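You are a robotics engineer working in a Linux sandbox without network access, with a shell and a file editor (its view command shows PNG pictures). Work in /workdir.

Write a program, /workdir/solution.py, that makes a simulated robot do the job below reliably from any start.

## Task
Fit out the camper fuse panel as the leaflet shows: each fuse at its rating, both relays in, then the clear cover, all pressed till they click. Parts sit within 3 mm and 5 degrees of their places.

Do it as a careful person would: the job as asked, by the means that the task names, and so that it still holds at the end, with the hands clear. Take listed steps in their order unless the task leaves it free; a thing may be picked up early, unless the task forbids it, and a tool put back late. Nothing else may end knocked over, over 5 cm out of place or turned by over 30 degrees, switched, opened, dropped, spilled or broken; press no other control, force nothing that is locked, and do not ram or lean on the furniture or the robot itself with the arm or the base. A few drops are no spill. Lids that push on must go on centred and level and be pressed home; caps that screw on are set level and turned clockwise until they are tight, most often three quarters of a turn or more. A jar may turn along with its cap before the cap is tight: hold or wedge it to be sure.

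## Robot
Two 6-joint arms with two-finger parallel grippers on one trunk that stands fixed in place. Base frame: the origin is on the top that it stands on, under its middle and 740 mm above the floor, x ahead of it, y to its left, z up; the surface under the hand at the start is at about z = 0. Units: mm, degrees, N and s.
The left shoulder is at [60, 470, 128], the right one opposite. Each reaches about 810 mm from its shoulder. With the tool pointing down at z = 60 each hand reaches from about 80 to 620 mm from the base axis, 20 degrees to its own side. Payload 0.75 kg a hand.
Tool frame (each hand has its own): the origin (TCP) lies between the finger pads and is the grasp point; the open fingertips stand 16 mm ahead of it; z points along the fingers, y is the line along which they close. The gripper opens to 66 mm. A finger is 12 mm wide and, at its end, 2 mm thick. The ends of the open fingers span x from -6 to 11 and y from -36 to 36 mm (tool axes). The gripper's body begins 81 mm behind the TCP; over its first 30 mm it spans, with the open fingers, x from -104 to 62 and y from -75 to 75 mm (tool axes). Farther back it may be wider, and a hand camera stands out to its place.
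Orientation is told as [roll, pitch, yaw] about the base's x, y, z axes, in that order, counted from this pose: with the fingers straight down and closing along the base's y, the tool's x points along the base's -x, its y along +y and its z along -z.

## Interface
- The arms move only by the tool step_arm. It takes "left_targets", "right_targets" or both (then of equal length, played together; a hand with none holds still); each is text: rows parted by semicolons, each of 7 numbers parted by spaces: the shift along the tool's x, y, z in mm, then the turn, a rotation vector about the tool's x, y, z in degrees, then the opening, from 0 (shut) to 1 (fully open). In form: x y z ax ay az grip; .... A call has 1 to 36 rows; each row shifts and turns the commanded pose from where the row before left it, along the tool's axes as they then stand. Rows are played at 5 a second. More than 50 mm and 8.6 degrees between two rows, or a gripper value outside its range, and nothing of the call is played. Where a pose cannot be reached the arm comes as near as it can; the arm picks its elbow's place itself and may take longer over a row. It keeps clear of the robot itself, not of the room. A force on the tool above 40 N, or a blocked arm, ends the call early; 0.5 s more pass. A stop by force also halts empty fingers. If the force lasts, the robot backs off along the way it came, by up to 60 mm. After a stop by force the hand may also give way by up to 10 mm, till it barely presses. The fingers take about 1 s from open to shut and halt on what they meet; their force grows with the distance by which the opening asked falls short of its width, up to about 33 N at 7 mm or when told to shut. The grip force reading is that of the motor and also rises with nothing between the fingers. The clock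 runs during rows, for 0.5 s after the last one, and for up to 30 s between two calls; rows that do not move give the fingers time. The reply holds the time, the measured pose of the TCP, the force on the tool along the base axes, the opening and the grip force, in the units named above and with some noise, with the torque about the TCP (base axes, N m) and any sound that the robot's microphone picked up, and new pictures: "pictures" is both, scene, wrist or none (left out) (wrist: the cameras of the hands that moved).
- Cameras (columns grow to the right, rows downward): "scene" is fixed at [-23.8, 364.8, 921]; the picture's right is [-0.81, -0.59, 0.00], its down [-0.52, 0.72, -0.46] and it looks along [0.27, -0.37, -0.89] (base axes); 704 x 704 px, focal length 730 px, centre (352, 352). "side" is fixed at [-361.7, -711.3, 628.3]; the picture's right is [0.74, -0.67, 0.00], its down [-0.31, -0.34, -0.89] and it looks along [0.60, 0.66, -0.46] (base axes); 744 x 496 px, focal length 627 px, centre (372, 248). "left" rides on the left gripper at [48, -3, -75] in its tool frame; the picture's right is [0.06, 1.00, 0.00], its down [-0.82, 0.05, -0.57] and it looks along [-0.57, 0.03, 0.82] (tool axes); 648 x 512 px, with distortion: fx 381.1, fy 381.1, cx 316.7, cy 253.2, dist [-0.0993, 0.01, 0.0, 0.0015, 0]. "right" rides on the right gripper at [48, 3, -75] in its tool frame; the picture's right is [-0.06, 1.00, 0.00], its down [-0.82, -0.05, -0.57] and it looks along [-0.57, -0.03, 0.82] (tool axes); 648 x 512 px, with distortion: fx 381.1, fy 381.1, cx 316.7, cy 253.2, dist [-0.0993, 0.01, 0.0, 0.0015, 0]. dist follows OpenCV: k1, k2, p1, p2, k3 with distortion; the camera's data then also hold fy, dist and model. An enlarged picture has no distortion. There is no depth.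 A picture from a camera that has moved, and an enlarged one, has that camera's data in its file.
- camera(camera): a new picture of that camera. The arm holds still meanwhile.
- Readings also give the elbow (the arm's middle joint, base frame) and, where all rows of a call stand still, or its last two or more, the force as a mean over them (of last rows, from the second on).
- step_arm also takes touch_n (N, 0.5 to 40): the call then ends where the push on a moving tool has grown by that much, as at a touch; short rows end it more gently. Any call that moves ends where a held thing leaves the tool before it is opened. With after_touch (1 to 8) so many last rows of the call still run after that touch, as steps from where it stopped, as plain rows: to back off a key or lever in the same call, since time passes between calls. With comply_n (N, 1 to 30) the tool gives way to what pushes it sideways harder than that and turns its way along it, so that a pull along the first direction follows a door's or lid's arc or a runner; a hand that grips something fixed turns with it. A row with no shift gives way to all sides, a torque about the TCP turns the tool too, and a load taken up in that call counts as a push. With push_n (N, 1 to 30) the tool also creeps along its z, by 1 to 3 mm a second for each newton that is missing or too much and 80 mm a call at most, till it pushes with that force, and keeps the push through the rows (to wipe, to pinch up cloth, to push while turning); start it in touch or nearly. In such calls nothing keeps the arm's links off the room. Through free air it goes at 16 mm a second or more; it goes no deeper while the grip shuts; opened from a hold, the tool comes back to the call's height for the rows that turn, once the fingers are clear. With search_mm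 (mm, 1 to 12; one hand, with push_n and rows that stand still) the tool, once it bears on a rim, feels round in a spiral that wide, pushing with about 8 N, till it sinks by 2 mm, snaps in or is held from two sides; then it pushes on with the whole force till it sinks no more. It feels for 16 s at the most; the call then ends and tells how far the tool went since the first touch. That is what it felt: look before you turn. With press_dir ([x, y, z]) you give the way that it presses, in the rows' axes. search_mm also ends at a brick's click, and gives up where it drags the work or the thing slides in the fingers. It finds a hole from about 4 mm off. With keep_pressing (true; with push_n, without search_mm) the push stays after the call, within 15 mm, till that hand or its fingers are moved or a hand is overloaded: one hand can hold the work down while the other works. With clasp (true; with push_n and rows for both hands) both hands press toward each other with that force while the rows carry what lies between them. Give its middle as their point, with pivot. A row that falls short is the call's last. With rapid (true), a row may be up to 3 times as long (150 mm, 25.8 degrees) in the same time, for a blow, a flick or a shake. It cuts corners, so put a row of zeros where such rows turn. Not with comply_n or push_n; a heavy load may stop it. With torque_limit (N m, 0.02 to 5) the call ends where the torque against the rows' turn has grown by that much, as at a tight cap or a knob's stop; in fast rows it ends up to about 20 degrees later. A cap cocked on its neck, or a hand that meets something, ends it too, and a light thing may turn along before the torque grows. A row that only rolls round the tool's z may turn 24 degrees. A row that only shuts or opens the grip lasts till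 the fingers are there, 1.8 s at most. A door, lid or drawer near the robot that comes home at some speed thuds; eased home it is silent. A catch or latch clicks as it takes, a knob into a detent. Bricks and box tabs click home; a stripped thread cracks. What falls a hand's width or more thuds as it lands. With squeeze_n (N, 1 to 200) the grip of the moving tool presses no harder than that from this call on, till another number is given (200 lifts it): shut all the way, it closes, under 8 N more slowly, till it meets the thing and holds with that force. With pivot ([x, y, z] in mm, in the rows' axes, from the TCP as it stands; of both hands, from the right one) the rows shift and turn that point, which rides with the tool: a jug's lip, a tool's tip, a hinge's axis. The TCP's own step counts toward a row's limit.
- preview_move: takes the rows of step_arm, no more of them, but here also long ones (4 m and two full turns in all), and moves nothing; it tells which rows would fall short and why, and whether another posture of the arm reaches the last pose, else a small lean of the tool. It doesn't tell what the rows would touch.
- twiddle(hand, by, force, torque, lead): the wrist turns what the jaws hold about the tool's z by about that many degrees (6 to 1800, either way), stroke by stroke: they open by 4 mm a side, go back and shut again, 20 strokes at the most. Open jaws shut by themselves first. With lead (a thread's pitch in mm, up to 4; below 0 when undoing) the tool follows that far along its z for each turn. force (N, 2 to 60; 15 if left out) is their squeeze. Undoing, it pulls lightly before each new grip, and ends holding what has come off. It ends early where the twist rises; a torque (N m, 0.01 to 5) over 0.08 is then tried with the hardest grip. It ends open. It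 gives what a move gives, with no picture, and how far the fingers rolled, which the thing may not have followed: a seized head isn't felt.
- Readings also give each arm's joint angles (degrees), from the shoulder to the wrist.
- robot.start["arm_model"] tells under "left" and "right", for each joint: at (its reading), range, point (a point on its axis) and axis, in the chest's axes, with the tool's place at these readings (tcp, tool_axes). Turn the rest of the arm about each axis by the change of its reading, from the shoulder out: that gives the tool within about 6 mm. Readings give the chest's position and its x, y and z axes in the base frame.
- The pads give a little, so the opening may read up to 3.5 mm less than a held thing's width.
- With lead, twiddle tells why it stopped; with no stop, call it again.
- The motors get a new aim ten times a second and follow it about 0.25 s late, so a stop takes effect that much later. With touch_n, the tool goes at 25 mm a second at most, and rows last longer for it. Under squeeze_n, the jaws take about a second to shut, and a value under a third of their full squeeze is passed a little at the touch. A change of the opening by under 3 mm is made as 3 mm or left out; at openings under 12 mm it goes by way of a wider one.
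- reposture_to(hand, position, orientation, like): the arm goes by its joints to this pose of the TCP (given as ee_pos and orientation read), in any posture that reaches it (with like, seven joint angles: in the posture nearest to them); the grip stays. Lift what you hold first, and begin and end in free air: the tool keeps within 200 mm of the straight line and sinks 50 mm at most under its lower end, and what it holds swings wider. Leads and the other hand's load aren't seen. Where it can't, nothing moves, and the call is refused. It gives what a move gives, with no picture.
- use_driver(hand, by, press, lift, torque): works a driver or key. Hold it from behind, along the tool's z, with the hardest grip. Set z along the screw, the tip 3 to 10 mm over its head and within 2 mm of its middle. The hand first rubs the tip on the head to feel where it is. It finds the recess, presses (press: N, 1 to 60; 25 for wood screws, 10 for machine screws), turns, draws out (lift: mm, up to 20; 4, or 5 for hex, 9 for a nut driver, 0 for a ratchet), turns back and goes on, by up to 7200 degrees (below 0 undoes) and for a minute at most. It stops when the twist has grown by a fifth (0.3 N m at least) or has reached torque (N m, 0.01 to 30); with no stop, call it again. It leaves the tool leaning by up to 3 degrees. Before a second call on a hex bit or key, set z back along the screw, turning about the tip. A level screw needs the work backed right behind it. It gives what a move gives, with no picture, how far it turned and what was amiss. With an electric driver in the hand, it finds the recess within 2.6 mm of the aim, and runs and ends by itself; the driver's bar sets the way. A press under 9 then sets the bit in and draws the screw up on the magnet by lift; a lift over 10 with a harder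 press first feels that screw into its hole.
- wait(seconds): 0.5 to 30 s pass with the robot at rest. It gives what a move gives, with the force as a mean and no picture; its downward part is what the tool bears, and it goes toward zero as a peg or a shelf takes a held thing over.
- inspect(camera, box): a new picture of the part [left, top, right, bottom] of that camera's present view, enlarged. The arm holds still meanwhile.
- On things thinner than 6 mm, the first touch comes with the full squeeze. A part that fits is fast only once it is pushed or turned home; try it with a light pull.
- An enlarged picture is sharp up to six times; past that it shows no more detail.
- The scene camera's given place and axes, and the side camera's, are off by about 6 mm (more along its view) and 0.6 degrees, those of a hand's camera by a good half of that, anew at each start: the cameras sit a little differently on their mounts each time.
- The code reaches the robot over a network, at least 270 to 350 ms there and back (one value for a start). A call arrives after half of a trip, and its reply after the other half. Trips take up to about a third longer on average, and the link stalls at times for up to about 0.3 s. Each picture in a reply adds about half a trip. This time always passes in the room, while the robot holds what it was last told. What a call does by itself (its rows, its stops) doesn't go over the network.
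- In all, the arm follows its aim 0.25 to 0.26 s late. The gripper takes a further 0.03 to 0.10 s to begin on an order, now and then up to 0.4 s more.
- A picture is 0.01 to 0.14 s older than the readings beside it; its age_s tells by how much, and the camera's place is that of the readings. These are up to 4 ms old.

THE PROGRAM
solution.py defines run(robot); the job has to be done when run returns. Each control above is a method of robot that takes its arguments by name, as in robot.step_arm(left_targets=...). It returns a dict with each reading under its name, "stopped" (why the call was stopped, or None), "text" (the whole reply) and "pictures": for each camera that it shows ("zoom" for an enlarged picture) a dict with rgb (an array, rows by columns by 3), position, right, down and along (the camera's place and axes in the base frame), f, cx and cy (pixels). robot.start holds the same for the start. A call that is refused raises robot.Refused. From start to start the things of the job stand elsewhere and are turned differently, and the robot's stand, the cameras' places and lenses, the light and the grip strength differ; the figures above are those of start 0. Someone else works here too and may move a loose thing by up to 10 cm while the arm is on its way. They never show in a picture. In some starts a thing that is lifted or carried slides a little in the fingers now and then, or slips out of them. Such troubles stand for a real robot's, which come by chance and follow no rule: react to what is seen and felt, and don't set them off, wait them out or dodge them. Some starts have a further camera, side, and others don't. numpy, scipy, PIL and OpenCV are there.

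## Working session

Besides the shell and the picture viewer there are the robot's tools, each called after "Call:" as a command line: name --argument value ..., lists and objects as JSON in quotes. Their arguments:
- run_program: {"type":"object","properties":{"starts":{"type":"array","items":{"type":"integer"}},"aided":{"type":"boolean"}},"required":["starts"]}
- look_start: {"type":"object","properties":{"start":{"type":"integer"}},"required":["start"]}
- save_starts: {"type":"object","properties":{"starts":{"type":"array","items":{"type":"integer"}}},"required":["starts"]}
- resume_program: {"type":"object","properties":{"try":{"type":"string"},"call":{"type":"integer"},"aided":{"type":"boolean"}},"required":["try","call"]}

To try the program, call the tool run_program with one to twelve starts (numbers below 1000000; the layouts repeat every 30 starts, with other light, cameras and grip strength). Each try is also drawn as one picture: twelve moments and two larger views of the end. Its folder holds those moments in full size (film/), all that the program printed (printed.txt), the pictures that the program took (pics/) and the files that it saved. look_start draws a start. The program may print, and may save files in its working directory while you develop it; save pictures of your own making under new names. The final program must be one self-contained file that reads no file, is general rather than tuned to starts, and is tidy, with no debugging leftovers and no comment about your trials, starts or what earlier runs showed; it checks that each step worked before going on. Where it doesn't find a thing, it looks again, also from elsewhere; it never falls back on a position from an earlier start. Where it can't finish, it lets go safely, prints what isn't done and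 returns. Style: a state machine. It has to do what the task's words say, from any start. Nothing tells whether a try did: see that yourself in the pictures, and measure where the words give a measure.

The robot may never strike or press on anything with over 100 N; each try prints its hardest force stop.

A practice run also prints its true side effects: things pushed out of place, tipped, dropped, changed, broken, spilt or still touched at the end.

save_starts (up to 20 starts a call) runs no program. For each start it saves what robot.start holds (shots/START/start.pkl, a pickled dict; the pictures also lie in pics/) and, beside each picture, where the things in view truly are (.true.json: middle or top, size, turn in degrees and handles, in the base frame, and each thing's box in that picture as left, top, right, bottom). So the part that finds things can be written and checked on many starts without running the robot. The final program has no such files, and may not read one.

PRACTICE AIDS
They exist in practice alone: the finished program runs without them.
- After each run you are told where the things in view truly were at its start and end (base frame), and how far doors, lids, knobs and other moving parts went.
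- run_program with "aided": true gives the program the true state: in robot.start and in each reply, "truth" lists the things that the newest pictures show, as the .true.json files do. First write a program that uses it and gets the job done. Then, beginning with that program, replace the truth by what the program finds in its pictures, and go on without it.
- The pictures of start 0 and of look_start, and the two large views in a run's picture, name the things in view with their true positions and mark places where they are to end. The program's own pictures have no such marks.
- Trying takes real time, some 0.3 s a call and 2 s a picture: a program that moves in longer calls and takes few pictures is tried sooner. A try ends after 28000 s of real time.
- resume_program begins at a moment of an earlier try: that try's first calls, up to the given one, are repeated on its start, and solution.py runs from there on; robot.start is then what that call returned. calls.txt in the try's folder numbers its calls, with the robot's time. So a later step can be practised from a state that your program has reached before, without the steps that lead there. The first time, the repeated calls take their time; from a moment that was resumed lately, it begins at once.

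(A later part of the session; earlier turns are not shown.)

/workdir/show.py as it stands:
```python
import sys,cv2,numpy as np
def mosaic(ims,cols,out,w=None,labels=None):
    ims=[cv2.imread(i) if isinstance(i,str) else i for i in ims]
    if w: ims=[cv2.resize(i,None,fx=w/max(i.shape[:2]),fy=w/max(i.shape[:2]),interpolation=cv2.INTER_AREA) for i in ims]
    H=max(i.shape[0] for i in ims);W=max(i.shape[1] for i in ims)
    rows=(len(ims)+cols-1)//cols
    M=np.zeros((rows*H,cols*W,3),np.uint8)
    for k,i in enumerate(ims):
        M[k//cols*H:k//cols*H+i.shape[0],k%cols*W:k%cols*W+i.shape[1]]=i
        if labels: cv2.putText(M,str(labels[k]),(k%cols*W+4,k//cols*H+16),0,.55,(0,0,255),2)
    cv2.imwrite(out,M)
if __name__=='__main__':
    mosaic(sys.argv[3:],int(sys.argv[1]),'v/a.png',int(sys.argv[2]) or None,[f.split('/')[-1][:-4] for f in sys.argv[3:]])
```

Call:
run_program --starts '[15]' --aided true

```text
start 15: the program ran to its end; ended at 633 s after 343 calls; force stops 0; side effects: none; picture: runs/016_start15/film.png
truly, at the start (base frame, mm): blue blade fuse middle [199.0, 241.0, 24.0], turned -93.0 degrees; yellow blade fuse middle [196.0, 202.0, 24.0], turned -93.0 degrees; orange blade fuse middle [192.0, 122.0, 24.0], turned -93.0 degrees; green blade fuse middle [190.0, 82.0, 24.0], turned -93.0 degrees; red blade fuse middle [188.0, 42.0, 24.0], turned -93.0 degrees; cube relay middle [155.0, -101.0, 14.0], turned 162.0 degrees; cube relay middle [276.0, 9.0, 14.0], turned -93.0 degrees; clear fuse cover middle [319.0, -329.0, 20.0], turned 3.0 degrees; leaflet middle [506.0, -26.0, 133.0], turned -84.0 degrees; relay holder middle [225.0, -125.0, 10.0], turned -90.0 degrees; purple blade fuse middle [194.0, 162.0,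 24.0], turned -93.0 degrees; fuse holder middle [193.0, 142.0, 10.0], turned -93.0 degrees
truly, at the end (base frame, mm): blue blade fuse middle [198.0, 244.0, 24.0], turned -93.0 degrees; yellow blade fuse middle [196.0, 204.0, 24.0], turned -93.0 degrees; orange blade fuse middle [192.0, 125.0, 24.0], turned -93.0 degrees; green blade fuse middle [350.0, 53.0, 35.0], turned -90.0 degrees; red blade fuse middle [343.0, 143.0, 4.0], turned -63.0 degrees; cube relay middle [155.0, -101.0, 14.0], turned 162.0 degrees; cube relay middle [276.0, 9.0, 14.0], turned -93.0 degrees; clear fuse cover middle [319.0, -329.0, 20.0], turned 3.0 degrees; safety goggles middle [620.0, -550.0, 37.0], turned -76.0 degrees; purple blade fuse middle [194.0, 164.0, 24.0], turned -93.0 degrees; padlock middle [640.0, 470.0, 8.0], turned -50.0 degrees; fuse holder middle [193.0, 145.0, 10.0], turned -93.0 degrees; relay holder middle [225.0, -125.0, 10.0], turned -90.0 degrees
rvey 50 A fuse right
[276] t=482 read 50 A fuse left
     leaflet [  6.   505.97 -19.91] holders [array([177., 190., 150.]), array([   0. ,  222.5, -120. ])] [('red', array([332., 148.]), 0), ('yellow', array([195., 208.]), 3), ('blue', array([192., 250.]), 3), ('orange', array([192., 128.]), 1), ('grey', array([158., -98.]), 3), ('grey', array([275.,  22.]), 3), ('clear', array([ 320., -320.]), 0)]
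[276] t=482 locate 50 A fuse left
     find_part v278 q=0.83 [342.88 143.45   1.86] up [-0.23  0.96  0.17] moved [ 10.38  -4.05 -28.14]
[278] t=490 plan 50 A fuse left
[278] t=490 survey 50 A fuse left
[297] t=523 read 50 A fuse right
     leaflet [  6.   505.97 -19.91] holders [array([177., 190., 150.]), array([   0. ,  222.5, -120. ])] [('red', array([332., 142.]), 0), ('yellow', array([195., 210.]), 2), ('blue', array([198., 250.]), 3), ('orange', array([190., 128.]), 1), ('grey', array([158., -98.]), 3), ('grey', array([275.,  20.]), 3), ('clear', array([ 322., -318.]), 0)]
[297] t=523 locate 50 A fuse right
     find_part v299 q=0.75 [345.76 150.46  -5.99] up [0.18 0.98 0.12] moved [ 13.26   7.96 -35.99]
[299] t=533 plan 50 A fuse right
[299] t=533 survey 50 A fuse right
[318] t=572 read 50 A fuse left
     leaflet [  6.   505.97 -19.91] holders [array([177., 190., 150.]), array([   0. ,  222.5, -120. ])] [('red', array([332., 145.]), 0), ('yellow', array([268.,  -2.]), 2), ('blue', array([195., 250.]), 3), ('orange', array([190., 128.]), 0), ('grey', array([158., -98.]), 3), ('grey', array([275.,  20.]), 3), ('clear', array([ 320., -320.]), 0)]
[318] t=572 locate 50 A fuse left
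     find_part v320 q=0.87 [342.34 143.07   3.12] up [-0.16  0.98  0.13] moved [  9.84  -1.93 -26.88]
[320] t=581 plan 50 A fuse left
[320] t=581 survey 50 A fuse left
[339] t=614 read 50 A fuse right
     leaflet [  6.   505.97 -19.91] holders [array([177., 190., 150.]), array([   0. ,  222.5, -120. ])] [('red', array([332., 148.]), 0), ('yellow', array([268.,  -2.]), 3), ('blue', array([195., 250.]), 3), ('orange', array([190., 128.]), 1), ('grey', array([158., -98.]), 3), ('grey', array([275.,  22.]), 3), ('clear', array([ 320., -320.]), 0)]
[339] t=614 locate 50 A fuse right
     find_part v341 q=0.78 [345.75 149.43  -5.85] up [0.18 0.98 0.1 ] moved [ 13.25   1.93 -35.85]
[341] t=623 plan 50 A fuse right
[341] t=623 finish 50 A fuse right
Not done: 50 A fuse
Not done: 20 A fuse
Not done: 60 A fuse
Not done: 40 A fuse
Not done: first relay
Not done: second relay
Not done: cover
```

```bash
cd /workdir; ls; ls runs | tail -5; wc -l src/*.py dev.py lib.py; cat runs/016_start15/printed.txt | cut -c1-220 | head -150
```

```text
base.py
dev.py
dev_old.py
e.py
lib.py
m1.py
m2.py
m3.py
m4.py
m5.py
mk.sh
pics
runs
shots
show.py
solution.py
src
start0
t1.py
t10.py
t11.py
t12.py
t13.py
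t14.py
t15.py
t16.py
t17.py
t18.py
t19.py
t2.py
t3.py
t4.py
t4b.py
t5.py
t6.py
t7.py
t8.py
t9.py
v
015_start22
015_start48
015_start57
015_start9
016_start15
   68 src/a_geom.py
  148 src/b_view.py
  103 src/c_panel.py
   68 src/d_shape.py
   65 src/e_colour.py
   79 src/f_parts.py
  244 src/g_find.py
   78 src/h_kin.py
  228 src/i_arm.py
   40 src/j_room.py
  107 src/k_bench.py
  167 src/l_plan.py
  116 src/m_moves.py
  343 src/n_job.py
  108 dev.py
   63 lib.py
 2025 total
[0] t=0 start 30 A fuse 
[3] t=8 survey 30 A fuse left
[22] t=40 calibrate 30 A fuse right
     panel [  0.     0.     0.41 348.22 -44.11   0.  ]
      left 4 [ 0.87  0.42 -0.02 -3.91  1.43 -0.81] [ 0.17  0.06 -0.2  -2.7   0.61  3.52] True resid [0.07 0.19 0.07 0.19 0.19 0.32]
      right 8 [-1.06 -0.1   0.07  4.9  -0.47 -1.19] [-0.04 -0.31 -0.13 -2.6   2.19  3.51] True resid [0.21 0.94 0.08 0.57 0.64 0.6 ]
[40] t=99 read 30 A fuse left
     leaflet [  6.   505.97 -19.91] holders [array([177. , 190. , 147.5]), array([   0.,  225., -120.])] [('green', array([195.,  85.]), 0), ('red', array([190.,  45.]), 0), ('yellow', array([195., 205.]), 3), ('blue', a
[40] t=99 locate 30 A fuse left
     find_part v42 q=1.00 [187.5  86.8  30.7] up [-0. -0.  1.] moved [-7.5  1.8  0.7]
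[42] t=115 plan 30 A fuse left
     plan left 0 > 0 open 43 cost 0.0 final cpu 0.1
[42] t=115 pick 30 A fuse left
     find_again v44 q=0.99 [ 0.    0.   -0.04  0.4   0.39  0.62]
     find_held v49 q=0.94 w=27.8 [-0.26  0.3  -0.2  -0.04 -0.44  0.34]
[50] t=130 carry 30 A fuse left
     find_held v51 q=0.94 w=27.8 [-0.28 -0.28  0.13  0.06  0.06  0.21]
     find_held v53 q=0.92 w=27.8 [ 0.49  0.03 -0.04 -0.02  0.2   0.15]
[53] t=134 insert 30 A fuse left
     panel here v54 (15, array([ 0.01, -0.06,  0.03,  0.07,  0.14,  0.18]))
     touch [-0.25  0.06  0.57] F [ 1.2 -2.3  4.1] rot [-0.1   0.05  0.01]
       F4 [0.28 0.6  0.03] [ 0.5 -0.5  7.5]
       F7 [-0.5   0.07 -2.79] [ 1.7 -3.7  7.9]
       F10 [-0.41  0.19 -5.61] [ 1.5 -3.3 11.7]
[63] t=149 press 30 A fuse left
     touch [-0.45  0.37 -0.34] F [ 2.  -1.4  4.4] rot [-0.04  0.14 -0.03]
       F8 [-0.73  0.47 -1.24] [ 0.3 -1.1 12.6]
       F14 [-1.14  0.37 -2.54] [ 4.4 -6.8 19. ]
   !! 72 ['heard: snap']
       F18 [-1.57  0.74 -6.35] [  8.3 -10.9  22.3]
[74] t=165 next_part 30 A fuse left
[74] t=165 locate 50 A fuse left
     find_part v76 q=0.72 [185.96  49.04  30.7 ] up [0. 0. 1.] moved [-4.04  4.04  0.7 ]
[76] t=168 plan 50 A fuse left
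     plan left 0 > 0 open 43 cost 0.0 final cpu 0.1
[76] t=168 pick 50 A fuse left
     find_again v78 q=0.99 [0.   0.   0.41 0.28 0.83 0.97]
     find_held v82 q=0.78 w=27.8 [ 0.42 -0.03  0.38  0.21 -1.26  0.99]
[83] t=181 carry 50 A fuse left
     find_held v84 q=0.62 w=27.8 [-0.51  0.69 -0.53 -0.17 -0.22 -0.26]
     find_held v86 q=0.62 w=27.8 [-3.33  1.74 -0.93  0.32  2.57  6.  ]
[86] t=187 insert 50 A fuse left
     panel here v87 (14, array([-0.  , -0.08,  0.01,  0.16,  0.21,  0.08]))
     touch [ 1.29 -0.24  6.89] F [ 6.9 -8.2 17.2] rot [-0.25 -0.46 -0.  ]
       F4 [ 1.18 -0.29  6.86] [-0.6  2.1 10.5]
       F7 [ 1.18 -0.29  6.86] [ 7.7 -9.5 17.5]
       F10 [ 1.24 -0.3   6.78] [  6.9 -11.   20.5]
       F12 [ 1.14 -0.3   6.78] [ 3.9 -5.4 20.8]
     touch [ 0.74 -0.49  6.86] F [ 6.  -9.2 18.8] rot [-0.73 -0.55 -0.36]
       F4 [ 0.66 -0.46  6.93] [-1.5  3.4 10.7]
       F7 [ 0.57 -0.47  6.79] [-2.5  5.9 11.3]
       F10 [ 0.57 -0.57  6.79] [  7.8 -10.9  20.9]
       F12 [ 0.58 -0.52  6.72] [ 6.7 -9.2 22.8]
     find_held v108 q=0.56 w=27.8 [-1.64  2.24 -0.48 -0.55  0.87  2.75]
     touch [-1.02 -0.42  2.79] F [-9.7  4.8 30.9] rot [-0.07  0.3  -0.72]
       F4 [-0.89 -0.47  2.78] [-5.3 -1.  29.2]
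       F7 [-0.99 -0.47  2.68] [-10.3   9.3  26.7]
       F10 [-1.   -0.47  2.58] [-11.1   9.4  28.5]
       F12 [-0.8  -0.42  1.96] [-2.8 -1.9 36.1]
     touch [ 0.93 -0.59  7.74] F [ 5.5 -5.5 21.2] rot [-0.44 -0.76 -0.46]
       F4 [ 0.87 -0.56  7.65] [-6.  11.9 13.3]
       F7 [ 0.92 -0.61  7.56] [-5.5 12.3 15. ]
       F10 [ 0.81 -0.61  7.56] [-4.1  9.  17.2]
       F12 [ 0.81 -0.71  7.46] [ 4.6 -6.6 25.8]
     find_held v134 q=0.62 w=28.2 [ 3.94 -0.15  0.14  0.11  1.26  1.69]
     touch [0.72 1.   9.06] F [-4.7 12.5 14.8] rot [-0.61 -0.63  0.26]
       F4 [0.68 0.82 9.08] [-6.2 13.3 12.2]
       F7 [0.69 0.72 8.98] [-5.8 13.2 14.5]
       F10 [0.72 0.62 8.98] [-1.2  5.3 19.3]
       F12 [0.64 0.76 8.91] [-3.7  9.  18.2]
     touch [-1.05 -1.73  9.59] F [  6.7 -15.2   4.5] rot [-1.74 -0.07 -0.04]
       F4 [ 0.97  4.37 12.58] [-6.4 10.7 -2.4]
       F7 [ 0.76  4.88 13.81] [-4.6  8.9 -0.8]
       F10 [-0.23  5.02 13.74] [-7.4 11.3 -1.1]
       F12 [-0.22  5.4  13.3 ] [-0.4  0.   4.2]
     find_held v155 q=0.57 w=27.8 [ 0.68 -0.08  0.18 -0.03  0.09  0.06]
     touch [-1.21  0.37  8.29] F [-1.  -2.   1.5] rot [-0.53  0.03 -0.14]
       F4 [-0.87  0.46  8.7 ] [-1.9  1.8 -1. ]
       F7 [-0.72  0.45  8.82] [ 3.1 -7.8  3.3]
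       F10 [-0.68  0.91  8.83] [ 0.2 -4.4  6.2]
       F12 [-0.73  1.16  8.75] [ 2.4 -8.5  8.4]
     touch [ 0.93 -0.55  9.18] F [ 0.3  2.5 18.8] rot [-1.   -0.91 -0.34]
       F4 [ 0.89 -0.62  9.03] [-6.4 11.6 11.5]
       F7 [ 0.87 -0.72  9.03] [ 1.4 -0.6 19.6]
       F10 [ 0.86 -0.7   8.9 ] [-5.8  9.9 16.9]
       F12 [ 0.86 -0.7   8.9 ] [ 1.4 -0.9 23.5]
     find_held v176 q=0.61 w=27.8 [ 1.97 -0.92  0.69  0.29  0.23 -0.01]
     touch [-0.03 -2.35  8.64] F [  6.  -11.7  20.8] rot [-1.52 -0.99 -0.42]
       F4 [-0.18 -1.96  8.64] [-2.4  2.9 13.2]
       F7 [-0.29 -1.96  8.54] [-1.   0.9 16. ]
       F10 [-0.25 -1.87  8.51] [-3.   1.4 18.3]
       F12 [-0.25 -1.87  8.41] [ 1.3 -2.2 21.4]
     touch [-0.05 -1.32  6.42] F [-4.2  4.2 20.5] rot [-0.44 -0.34 -0.63]
       F4 [-0.08 -1.56  6.29] [-5.7  8.  18.2]
       F7 [-0.11 -1.56  6.19] [-2.   2.3 22.6]
       F10 [-0.02 -1.86  5.99] [ 1.2 -3.9 27.2]
       F12 [-0.29 -2.02  5.88] [ 3.7 -6.1 28.1]
     find_held v197 q=0.52 w=28.2 [ 8.09  0.68  0.29 -0.17  2.01  2.32]
     touch [ 1.35 -2.57  6.59] F [ 7.2 -8.1 24.2] rot [-2.04 -1.04 -0.13]
       F4 [ 1.34 -2.57  6.53] [-0.3  1.8 14.3]
       F7 [ 1.25 -2.63  6.21] [-0.4  1.4 16.3]
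       F10 [ 1.26 -2.73  6.21] [ 10.7 -11.5  29.2]
       F12 [ 1.16 -2.73  6.11] [  9.4 -11.1  30. ]
     touch [-1.03 -2.86  1.97] F [ 1.2 -9.1 23.8] rot [-1.94 -0.4  -0.95]
       F4 [-1.01 -2.82  1.95] [-5.9  2.4 15.7]
       F7 [-0.94 -2.97  1.77] [  3.2 -10.8  25.2]
       F10 [-0.96 -2.97  1.67] [-4.1  0.5 18.6]
       F12 [-0.97 -2.97  1.67] [-2.7 -1.6 22.9]
[223] t=376 put_aside 50 A fuse left
     find_held v225 q=0.47 w=27.8 [ 1.89  0.78 -0.52 -0.26 -0.08  0.85]
[225] t=382 set_down 50 A fuse left
     touch [ 0.4  -1.58  3.67] F [-1.1  0.2 17.9] rot [-0.58 -0.06  0.15]
       F3 [ 0.62 -1.66  3.73] [ 2.2 -3.5  9.9]
[234] t=396 locate 50 A fuse left
     find_part v236 q=0.62 [341.37 156.04  39.78] up [-1.    0.06 -0.04] moved [ 1.37 -3.96 16.38]
[236] t=398 plan 50 A fuse left
[236] t=398 survey 50 A fuse left
[255] t=434 read 50 A fuse right
     leaflet [  6.   505.97 -19.91] holders [array([177., 190., 150.]), array([   0. ,  222.5, -120. ])] [('red', array([332., 145.]), 0), ('yellow', array([268.,  -2.]), 2), ('blue', array([195., 250.]), 3), ('orange', 
[255] t=434 locate 50 A fuse right
     find_part v257 q=0.77 [345.72 150.01  -5.97] up [0.19 0.98 0.12] moved [ 13.22   5.01 -35.97]
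[257] t=443 plan 50 A fuse right
[257] t=443 survey 50 A fuse right
[276] t=482 read 50 A fuse left
     leaflet [  6.   505.97 -19.91] holders [array([177., 190., 150.]), array([   0. ,  222.5, -120. ])] [('red', array([332., 148.]), 0), ('yellow', array([195., 208.]), 3), ('blue', array([192., 250.]), 3), ('orange', 
[276] t=482 locate 50 A fuse left
     find_part v278 q=0.83 [342.88 143.45   1.86] up [-0.23  0.96  0.17] moved [ 10.38  -4.05 -28.14]
[278] t=490 plan 50 A fuse left
[278] t=490 survey 50 A fuse left
[297] t=523 read 50 A fuse right
     leaflet [  6.   505.97 -19.91] holders [array([177., 190., 150.]), array([   0. ,  222.5, -120. ])] [('red', array([332., 142.]), 0), ('yellow', array([195., 210.]), 2), ('blue', array([198., 250.]), 3), ('orange', 
[297] t=523 locate 50 A fuse right
     find_part v299 q=0.75 [345.76 150.46  -5.99] up [0.18 0.98 0.12] moved [ 13.26   7.96 -35.99]
[299] t=533 plan 50 A fuse right
[299] t=533 survey 50 A fuse right
[318] t=572 read 50 A fuse left
     leaflet [  6.   505.97 -19.91] holders [array([177., 190., 150.]), array([   0. ,  222.5, -120. ])] [('red', array([332., 145.]), 0), ('yellow', array([268.,  -2.]), 2), ('blue', array([195., 250.]), 3), ('orange', 
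[318] t=572 locate 50 A fuse left
     find_part v320 q=0.87 [342.34 143.07   3.12] up [-0.16  0.98  0.13] moved [  9.84  -1.93 -26.88]
[320] t=581 plan 50 A fuse left
[320] t=581 survey 50 A fuse left
[339] t=614 read 50 A fuse right
     leaflet [  6.   505.97 -19.91] holders [array([177., 190., 150.]), array([   0. ,  222.5, -120. ])] [('red', array([332., 148.]), 0), ('yellow', array([268.,  -2.]), 3), ('blue', array([195., 250.]), 3), ('orange', 
[339] t=614 locate 50 A fuse right
     find_part v341 q=0.78 [345.75 149.43  -5.85] up [0.18 0.98 0.1 ] moved [ 13.25   1.93 -35.85]
[341] t=623 plan 50 A fuse right
[341] t=623 finish 50 A fuse right
Not done: 50 A fuse
Not done: 20 A fuse
Not done: 60 A fuse
```

```bash
cd /workdir; cat src/n_job.py
```

```text
# ---------------------------------------------------------------------------
# The job, as a state machine: each state is a method that names the next one
# ---------------------------------------------------------------------------
# Overview poses: x, the distance out to the arm's side, and tilt.
SURVEY_POSES = {"left": [(325, 170, 12), (240, 170, 0), (200, 170, -20)],
                "right": [(325, 420, 12), (240, 420, 0), (200, 420, -20),
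                          (200, 130, -20), (240, 130, 0), (325, 130, 12)]}
# Views of the panel, as for the left arm: yaw, tilt, where along the panel, distance.
PANEL_VIEWS = [(0, 20, 20, 230), (60, -15, 60, 220), (-70, 25, 30, 200), (-90, 0, 50, 230)]
AIMS = [(0, 0), (0, 0), (0, 1.2), (0, -1.2), (1.6, 0), (-1.6, 0), (1.4, 1.4), (-1.4, -1.4),
        (1.4, -1.4), (-1.4, 1.4), (0, 2.4), (0, -2.4)]
MOST_VISITS = {"survey": 5, "calibrate": 3, "locate": 14, "plan": 14, "insert": 7, "press": 6}


class Dropped(Exception):
    """The part is no longer in the hand."""


class Job:
    def __init__(self, robot):
        self.robot = robot
        self.arms = [Arm(robot, side) for side in ("left", "right")]
        self.bench = Bench(self.arms)
        self.arm = None
        self.part = self.bench.parts[0]
        self.plan_made = self.grip = self.panel_here = None
        self.views = []
        self.calibrated = False
        self.visits = collections.Counter()

    def run(self, state="start"):
        while state != "done":
            self.visits[state] += 1
            if self.visits[state] > MOST_VISITS.get(state, 20) and state != "finish":
                state = "finish"
            state = self.step(state)
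        for part in self.bench.parts:
            if not part.fitted:
                print("Not done:", part.name)

    def step(self, state):
        try:
            return getattr(self, state)()
        except (Halted, Dropped, self.robot.Refused):
            return "done" if state == "finish" else "recover"

    # --- shared moves ------------------------------------------------------
    def go(self, target):
        """Moves the working arm, and makes sure that what it carries is still there."""
        held = self.part if self.grip else None
        load = apply(self.grip.hold, held.shape.hull) if held else None
        travel(self.arm, target, self.bench.blocks(without=held), load)
        self.check_grip()

    def slide(self, target, step=8.0):
        if self.arm.move(target, step)["stopped"]:
            raise Halted
        self.check_grip()

    def check_grip(self):
        if self.grip and self.arm.width < self.grip.width - 6:
            raise Dropped

    def park(self):
        self.go(tool_pose((300, self.arm.linkage.shoulder[1], 280), 0))

    def use(self, arm):
        if self.arm not in (None, arm):
            self.park()
        self.arm = arm

    def go_to_view(self, point, distance, yaws=range(0, 360, 30)):
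        """Brings a hand's camera to look at a point; tells whether one could."""
        def poses(arm):
            return [aimed(arm, point, distance + more, yaw, tilt)
                    for yaw in yaws for tilt in (0, 15, -15, 30) for more in (0, -25)]
        found = nearest_pose(self.arms, self.arm, poses, self.bench.blocks(), 66, 12)
        if found:
            self.use(found[0])
            self.arm.opening = FULL_OPENING
            self.go(found[1])
        return found is not None

    def sight_panel(self, view, guesses):
        """Notes how this hand's camera sees the panel; gives the pose seen, or None."""
        tracks = [track_panel(view, guess, 18, (8, 8, 8, 30, 30, 30)) for guess in guesses]
        tracks = [track for track in tracks if track and len(track[1]) >= 6]
        if not tracks:
            return None
        pose, _, firmness = max(tracks, key=lambda track: len(track[1]))
        view.arm.sightings.append(sighting(view, pose, firmness))
        return pose

    def measure_hold(self):
        """Sees how the part sits between the fingers."""
        arm, part = self.arm, self.part
        hold = find_held(arm, part.colour, part.shape, self.grip.hold)
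        if hold is not None:
            self.grip = Grip(hold, self.grip.width, spare=9)
        return hold is not None

    def let_go(self):
        arm = self.arm
        arm.relax()
        self.part.pose = arm.pose @ self.grip.hold
        opening, self.grip = self.grip.opening, None
        arm.grip(opening, 3)
        self.slide(arm.pose @ shift(z=-STAND_OFF))

    # --- states ------------------------------------------------------------
    def start(self):
        for self.arm in reversed(self.arms):
            self.slide(shift(x=-25, z=max(0, 270 - self.arm.pose[2, 3])) @ self.arm.pose, 25)
            if self.arm is not self.arms[0]:
                self.park()
        return "survey"

    def survey(self):
        """Takes pictures that together show the whole bench."""
        self.views = []
        for arm in sorted(self.arms, key=lambda arm: arm is not self.arm):
            self.use(arm)
            arm.opening = FULL_OPENING
            outward = np.sign(arm.linkage.shoulder[1])
            sway = 25 * (self.visits["survey"] % 3 - 1)
            for x, y, tilt in SURVEY_POSES[arm.side]:
                self.go(tool_pose((x, outward * y + sway, 315), 0, tilt))
                self.views.append(arm.look())
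        return "read" if self.calibrated else "calibrate"

    def calibrate(self):
        """Finds the panel, and learns from views of it what each arm's readings are off by."""
        bench = self.bench
        for arm in self.arms:
            own = [view for view in self.views if view.arm is arm]
            arm.bench_colour, arm.sightings = bench_colour(own), []
            arm.find_fingers(own)
        for view in self.views:
            view.arm.place_view(view)
        seen = None
        for view in reversed(self.views):
            if seen is None:
                seen = self.sight_panel(view, panel_guesses(view))
        if seen is None:
            return "survey"
        bench.panel = calibrate(self.arms, flat(*seen[:2, 3], yaw_of(seen)))
        bench.find_leaflet([view.arm.place_view(view) for view in self.views])
        for arm in sorted(self.arms, key=lambda arm: arm is not self.arm):
            self.use(arm)
            outward = np.sign(arm.linkage.shoulder[1])
            for yaw, tilt, along, distance in PANEL_VIEWS:
                poses = [aimed(arm, apply(bench.panel, (0, outward * (along + more), DECK_Z)),
                               distance, outward * yaw, tilt) for more in (0, 40, 80, 120)]
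                poses = [pose for pose in poses if awkwardness(arm, pose) < np.inf
                         and bench.blocks().room_for(pose, hand_points(66)) > 25]
                if not poses:
                    continue
                self.go(poses[0])
                self.views.append(arm.look())
                steps = (0, -22, 22) if len(arm.sightings) < 3 else (0,)
                if self.sight_panel(self.views[-1], [bench.panel @ shift(x, y) for x in steps
                                                     for y in steps]) is not None:
                    bench.panel = calibrate(self.arms, bench.panel)
        for arm in self.arms:
            arm.sightings = []
        for view in self.views:
            self.sight_panel(view.arm.place_view(view), [bench.panel])
        bench.panel = calibrate(self.arms, bench.panel)
        self.calibrated = all(len(arm.sightings) >= 2 for arm in self.arms)
        return "read" if self.calibrated else "survey"

    def read(self):
        self.bench.read([view.arm.place_view(view) for view in self.views])
        self.views = []
        return "locate"

    def locate(self):
        """Looks closely at the part that is next."""
        part, shape = self.part, self.part.shape
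        if part.pose is None:
            return "survey"
        centre, quality = shape.centre(part.pose), 0.0
        if shape is COVER:
            if self.go_to_view(centre, 290, [yaw_of(part.pose) + turn for turn in
                                             (0, 180, 25, -25, 155, 205)]):
                pose, quality = find_cover(self.arm.look(), level(shape, part.pose), 35)
        elif self.go_to_view(centre, 170):
            pose, quality = find_part(self.arm.look(centre, 48), part.colour, shape, centre, 28,
                                      self.bench.support)
        if quality > 0.4:
            part.pose, part.rough = pose, False
            return "plan"
        part.rough = True
        part.pose = shape.placed(np.eye(4), part.other_places.pop(0)) if part.other_places else None
        return "locate"

    def plan(self):
        self.plan_made = Planner(self.bench, self.arms, self.arm, self.part).plan()
        return "pick" if self.plan_made else "survey"

    def pick(self):
        part, shape, grip = self.part, self.part.shape, self.plan_made.grip
        self.use(self.plan_made.arm)
        arm = self.arm
        arm.opening = grip.opening
        self.go(grip.tool(part.pose) @ shift(z=-STAND_OFF))
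        pose = find_again(arm, part.colour, shape, part.pose)
        if pose is None:
            return "locate"
        change, part.pose = twist(inv(part.pose) @ pose), pose
        if norm(change[:3]) > 8 or norm(change[3:]) > 12:
            return "locate"
        tool = grip.tool(pose)
        self.slide(tool @ shift(z=-22))
        self.slide(tool, 4)
        if arm.settle(tool) < 4:
            hold = inv(arm.pose) @ pose
            arm.grip(0, 6, squeeze_n=14 if shape is COVER else 200)
            if abs(arm.width - grip.width + 1) < 4:
                self.grip = Grip(centred(shape, hold), grip.width, spare=9)
                if self.measure_hold():
                    self.slide(shift(z=STAND_OFF) @ arm.pose, 5)
                    return "carry"
        self.grip = None
        arm.grip(grip.opening, 3)
        self.slide(arm.pose @ shift(z=-STAND_OFF))
        return "locate"

    def carry(self):
        """Brings the part over its place, and sees whether it has slid on the way."""
        plan = self.plan_made
        self.measure_hold()
        self.go(shift(z=30) @ self.grip.tool(plan.target))
        self.measure_hold()
        planner = Planner(self.bench, self.arms, self.arm, self.part)
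        if planner.strain(self.arm, self.grip, shift(z=2) @ plan.target) == np.inf:
            return "put_aside"
        return "insert" if plan.final else "set_down"

    def put_aside(self):
        """Plans to set the part down wherever the present grip allows."""
        self.part.pose = self.arm.pose @ self.grip.hold
        planner = Planner(self.bench, self.arms, self.arm, self.part)
        self.plan_made = planner.by_station([(0.0, self.arm, self.grip)], Plan())
        if self.plan_made is None:
            return "insert"
        self.go(shift(z=30) @ self.grip.tool(self.plan_made.target))
        self.measure_hold()
        return "set_down"

    def set_down(self):
        part, rest = self.part, self.plan_made.target
        foot = apply(inv(rest), part.shape.centre(rest) * [1, 1, 0])
        descent = Descent(self.arm, self.grip.tool(rest), apply(self.grip.hold, foot))
        descent.touch()
        descent.bear(3)
        self.let_go()
        part.pose, part.other_places = rest, []
        return "locate"

    def insert(self):
        """Feels the part into its socket, far enough for it to stand by itself."""
        arm, part, shape = self.arm, self.part, self.part.shape
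        view = arm.look().without(arm.pose @ self.grip.hold, shape.all_points)
        track = track_panel(view, self.bench.panel, 5, (1, 1, 1, 3, 3, 3))
        seat = (track[0] if track else self.bench.panel) @ part.seat
        seat = max((seat @ twin for twin in shape.twins),
                   key=lambda pose: np.trace((inv(pose) @ arm.pose @ self.grip.hold)[:3, :3]))
        for number, aim in enumerate(AIMS):
            if number % 2 == 0 and number:
                self.measure_hold()
            entry = shift(*aim, shape.travel) @ seat
            descent = Descent(arm, self.grip.tool(entry),
                              apply(self.grip.hold, (0, 0, -shape.pin_length)))
            descent.touch()
            for force in (4, 7, 10, 12, 14, 14):
                if not descent.bear(force) or descent.height < -5.5:
                    break
                if force > 10 and descent.height > -1:
                    break
            self.check_grip()
            if descent.height < -3:
                self.let_go()
                return "press"
            self.slide(shift(z=12) @ descent.target, 3)
        return "put_aside"

    def press(self):
        """Presses the part home with the tips of the shut fingers."""
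        part, shape = self.part, self.part.shape
        seat = self.bench.panel @ part.seat
        blocks = self.bench.blocks(without=part)
        home = []
        for along in (0, 75, -75) if shape is COVER else (0,):
            top = apply(seat, (0, along, shape.high[2]))
            poses = [tool_pose(top, yaw_of(seat) + yaw, tilt) @ shift(*-FINGERTIP)
                     for yaw in (90, -90) for tilt in (0, 10, -10, 20, -20)]
            found = nearest_pose(self.arms, self.arm, lambda arm: [shift(z=30) @ pose for pose in poses],
                                 blocks, 0, 0)
            if found is None:
                return "finish"
            self.use(found[0])
            self.arm.opening = 0
            self.go(found[1])
            self.arm.grip(0, 2)
            proud = np.clip(part.pose[2, 3] - seat[2, 3], 1, shape.travel)
            descent = Descent(self.arm, shift(z=proud - 30) @ found[1], FINGERTIP)
            descent.touch()
            for force in (8, 14, 18, 21, 24, 27, 30):
                if not descent.bear(force) or (descent.clicked and force > 14):
                    break
            home.append(abs(descent.height + proud) < 1.8)
            self.arm.relax()
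            self.slide(found[1])
        if not all(home):
            return "press" if self.visits["press"] % 2 else "locate"
        part.pose, part.fitted = seat, True
        return "next_part"

    def next_part(self):
        self.visits.clear()
        self.part = next((part for part in self.bench.parts if not part.fitted), None)
        return "locate" if self.part else "finish"

    def recover(self):
        """After a stop or a drop: up and away, then on from what is seen."""
        arm = self.arm
        if self.grip and arm.width < self.grip.width - 6:
            self.grip = None
        arm.move(shift(z=45) @ arm.pose)
        return "carry" if self.grip else "survey"

    def finish(self):
        if self.grip and self.put_aside() == "set_down":
            self.set_down()
        self.arm.opening = FULL_OPENING
        self.park()
        return "done"


def run(robot):
    Job(robot).run()
```

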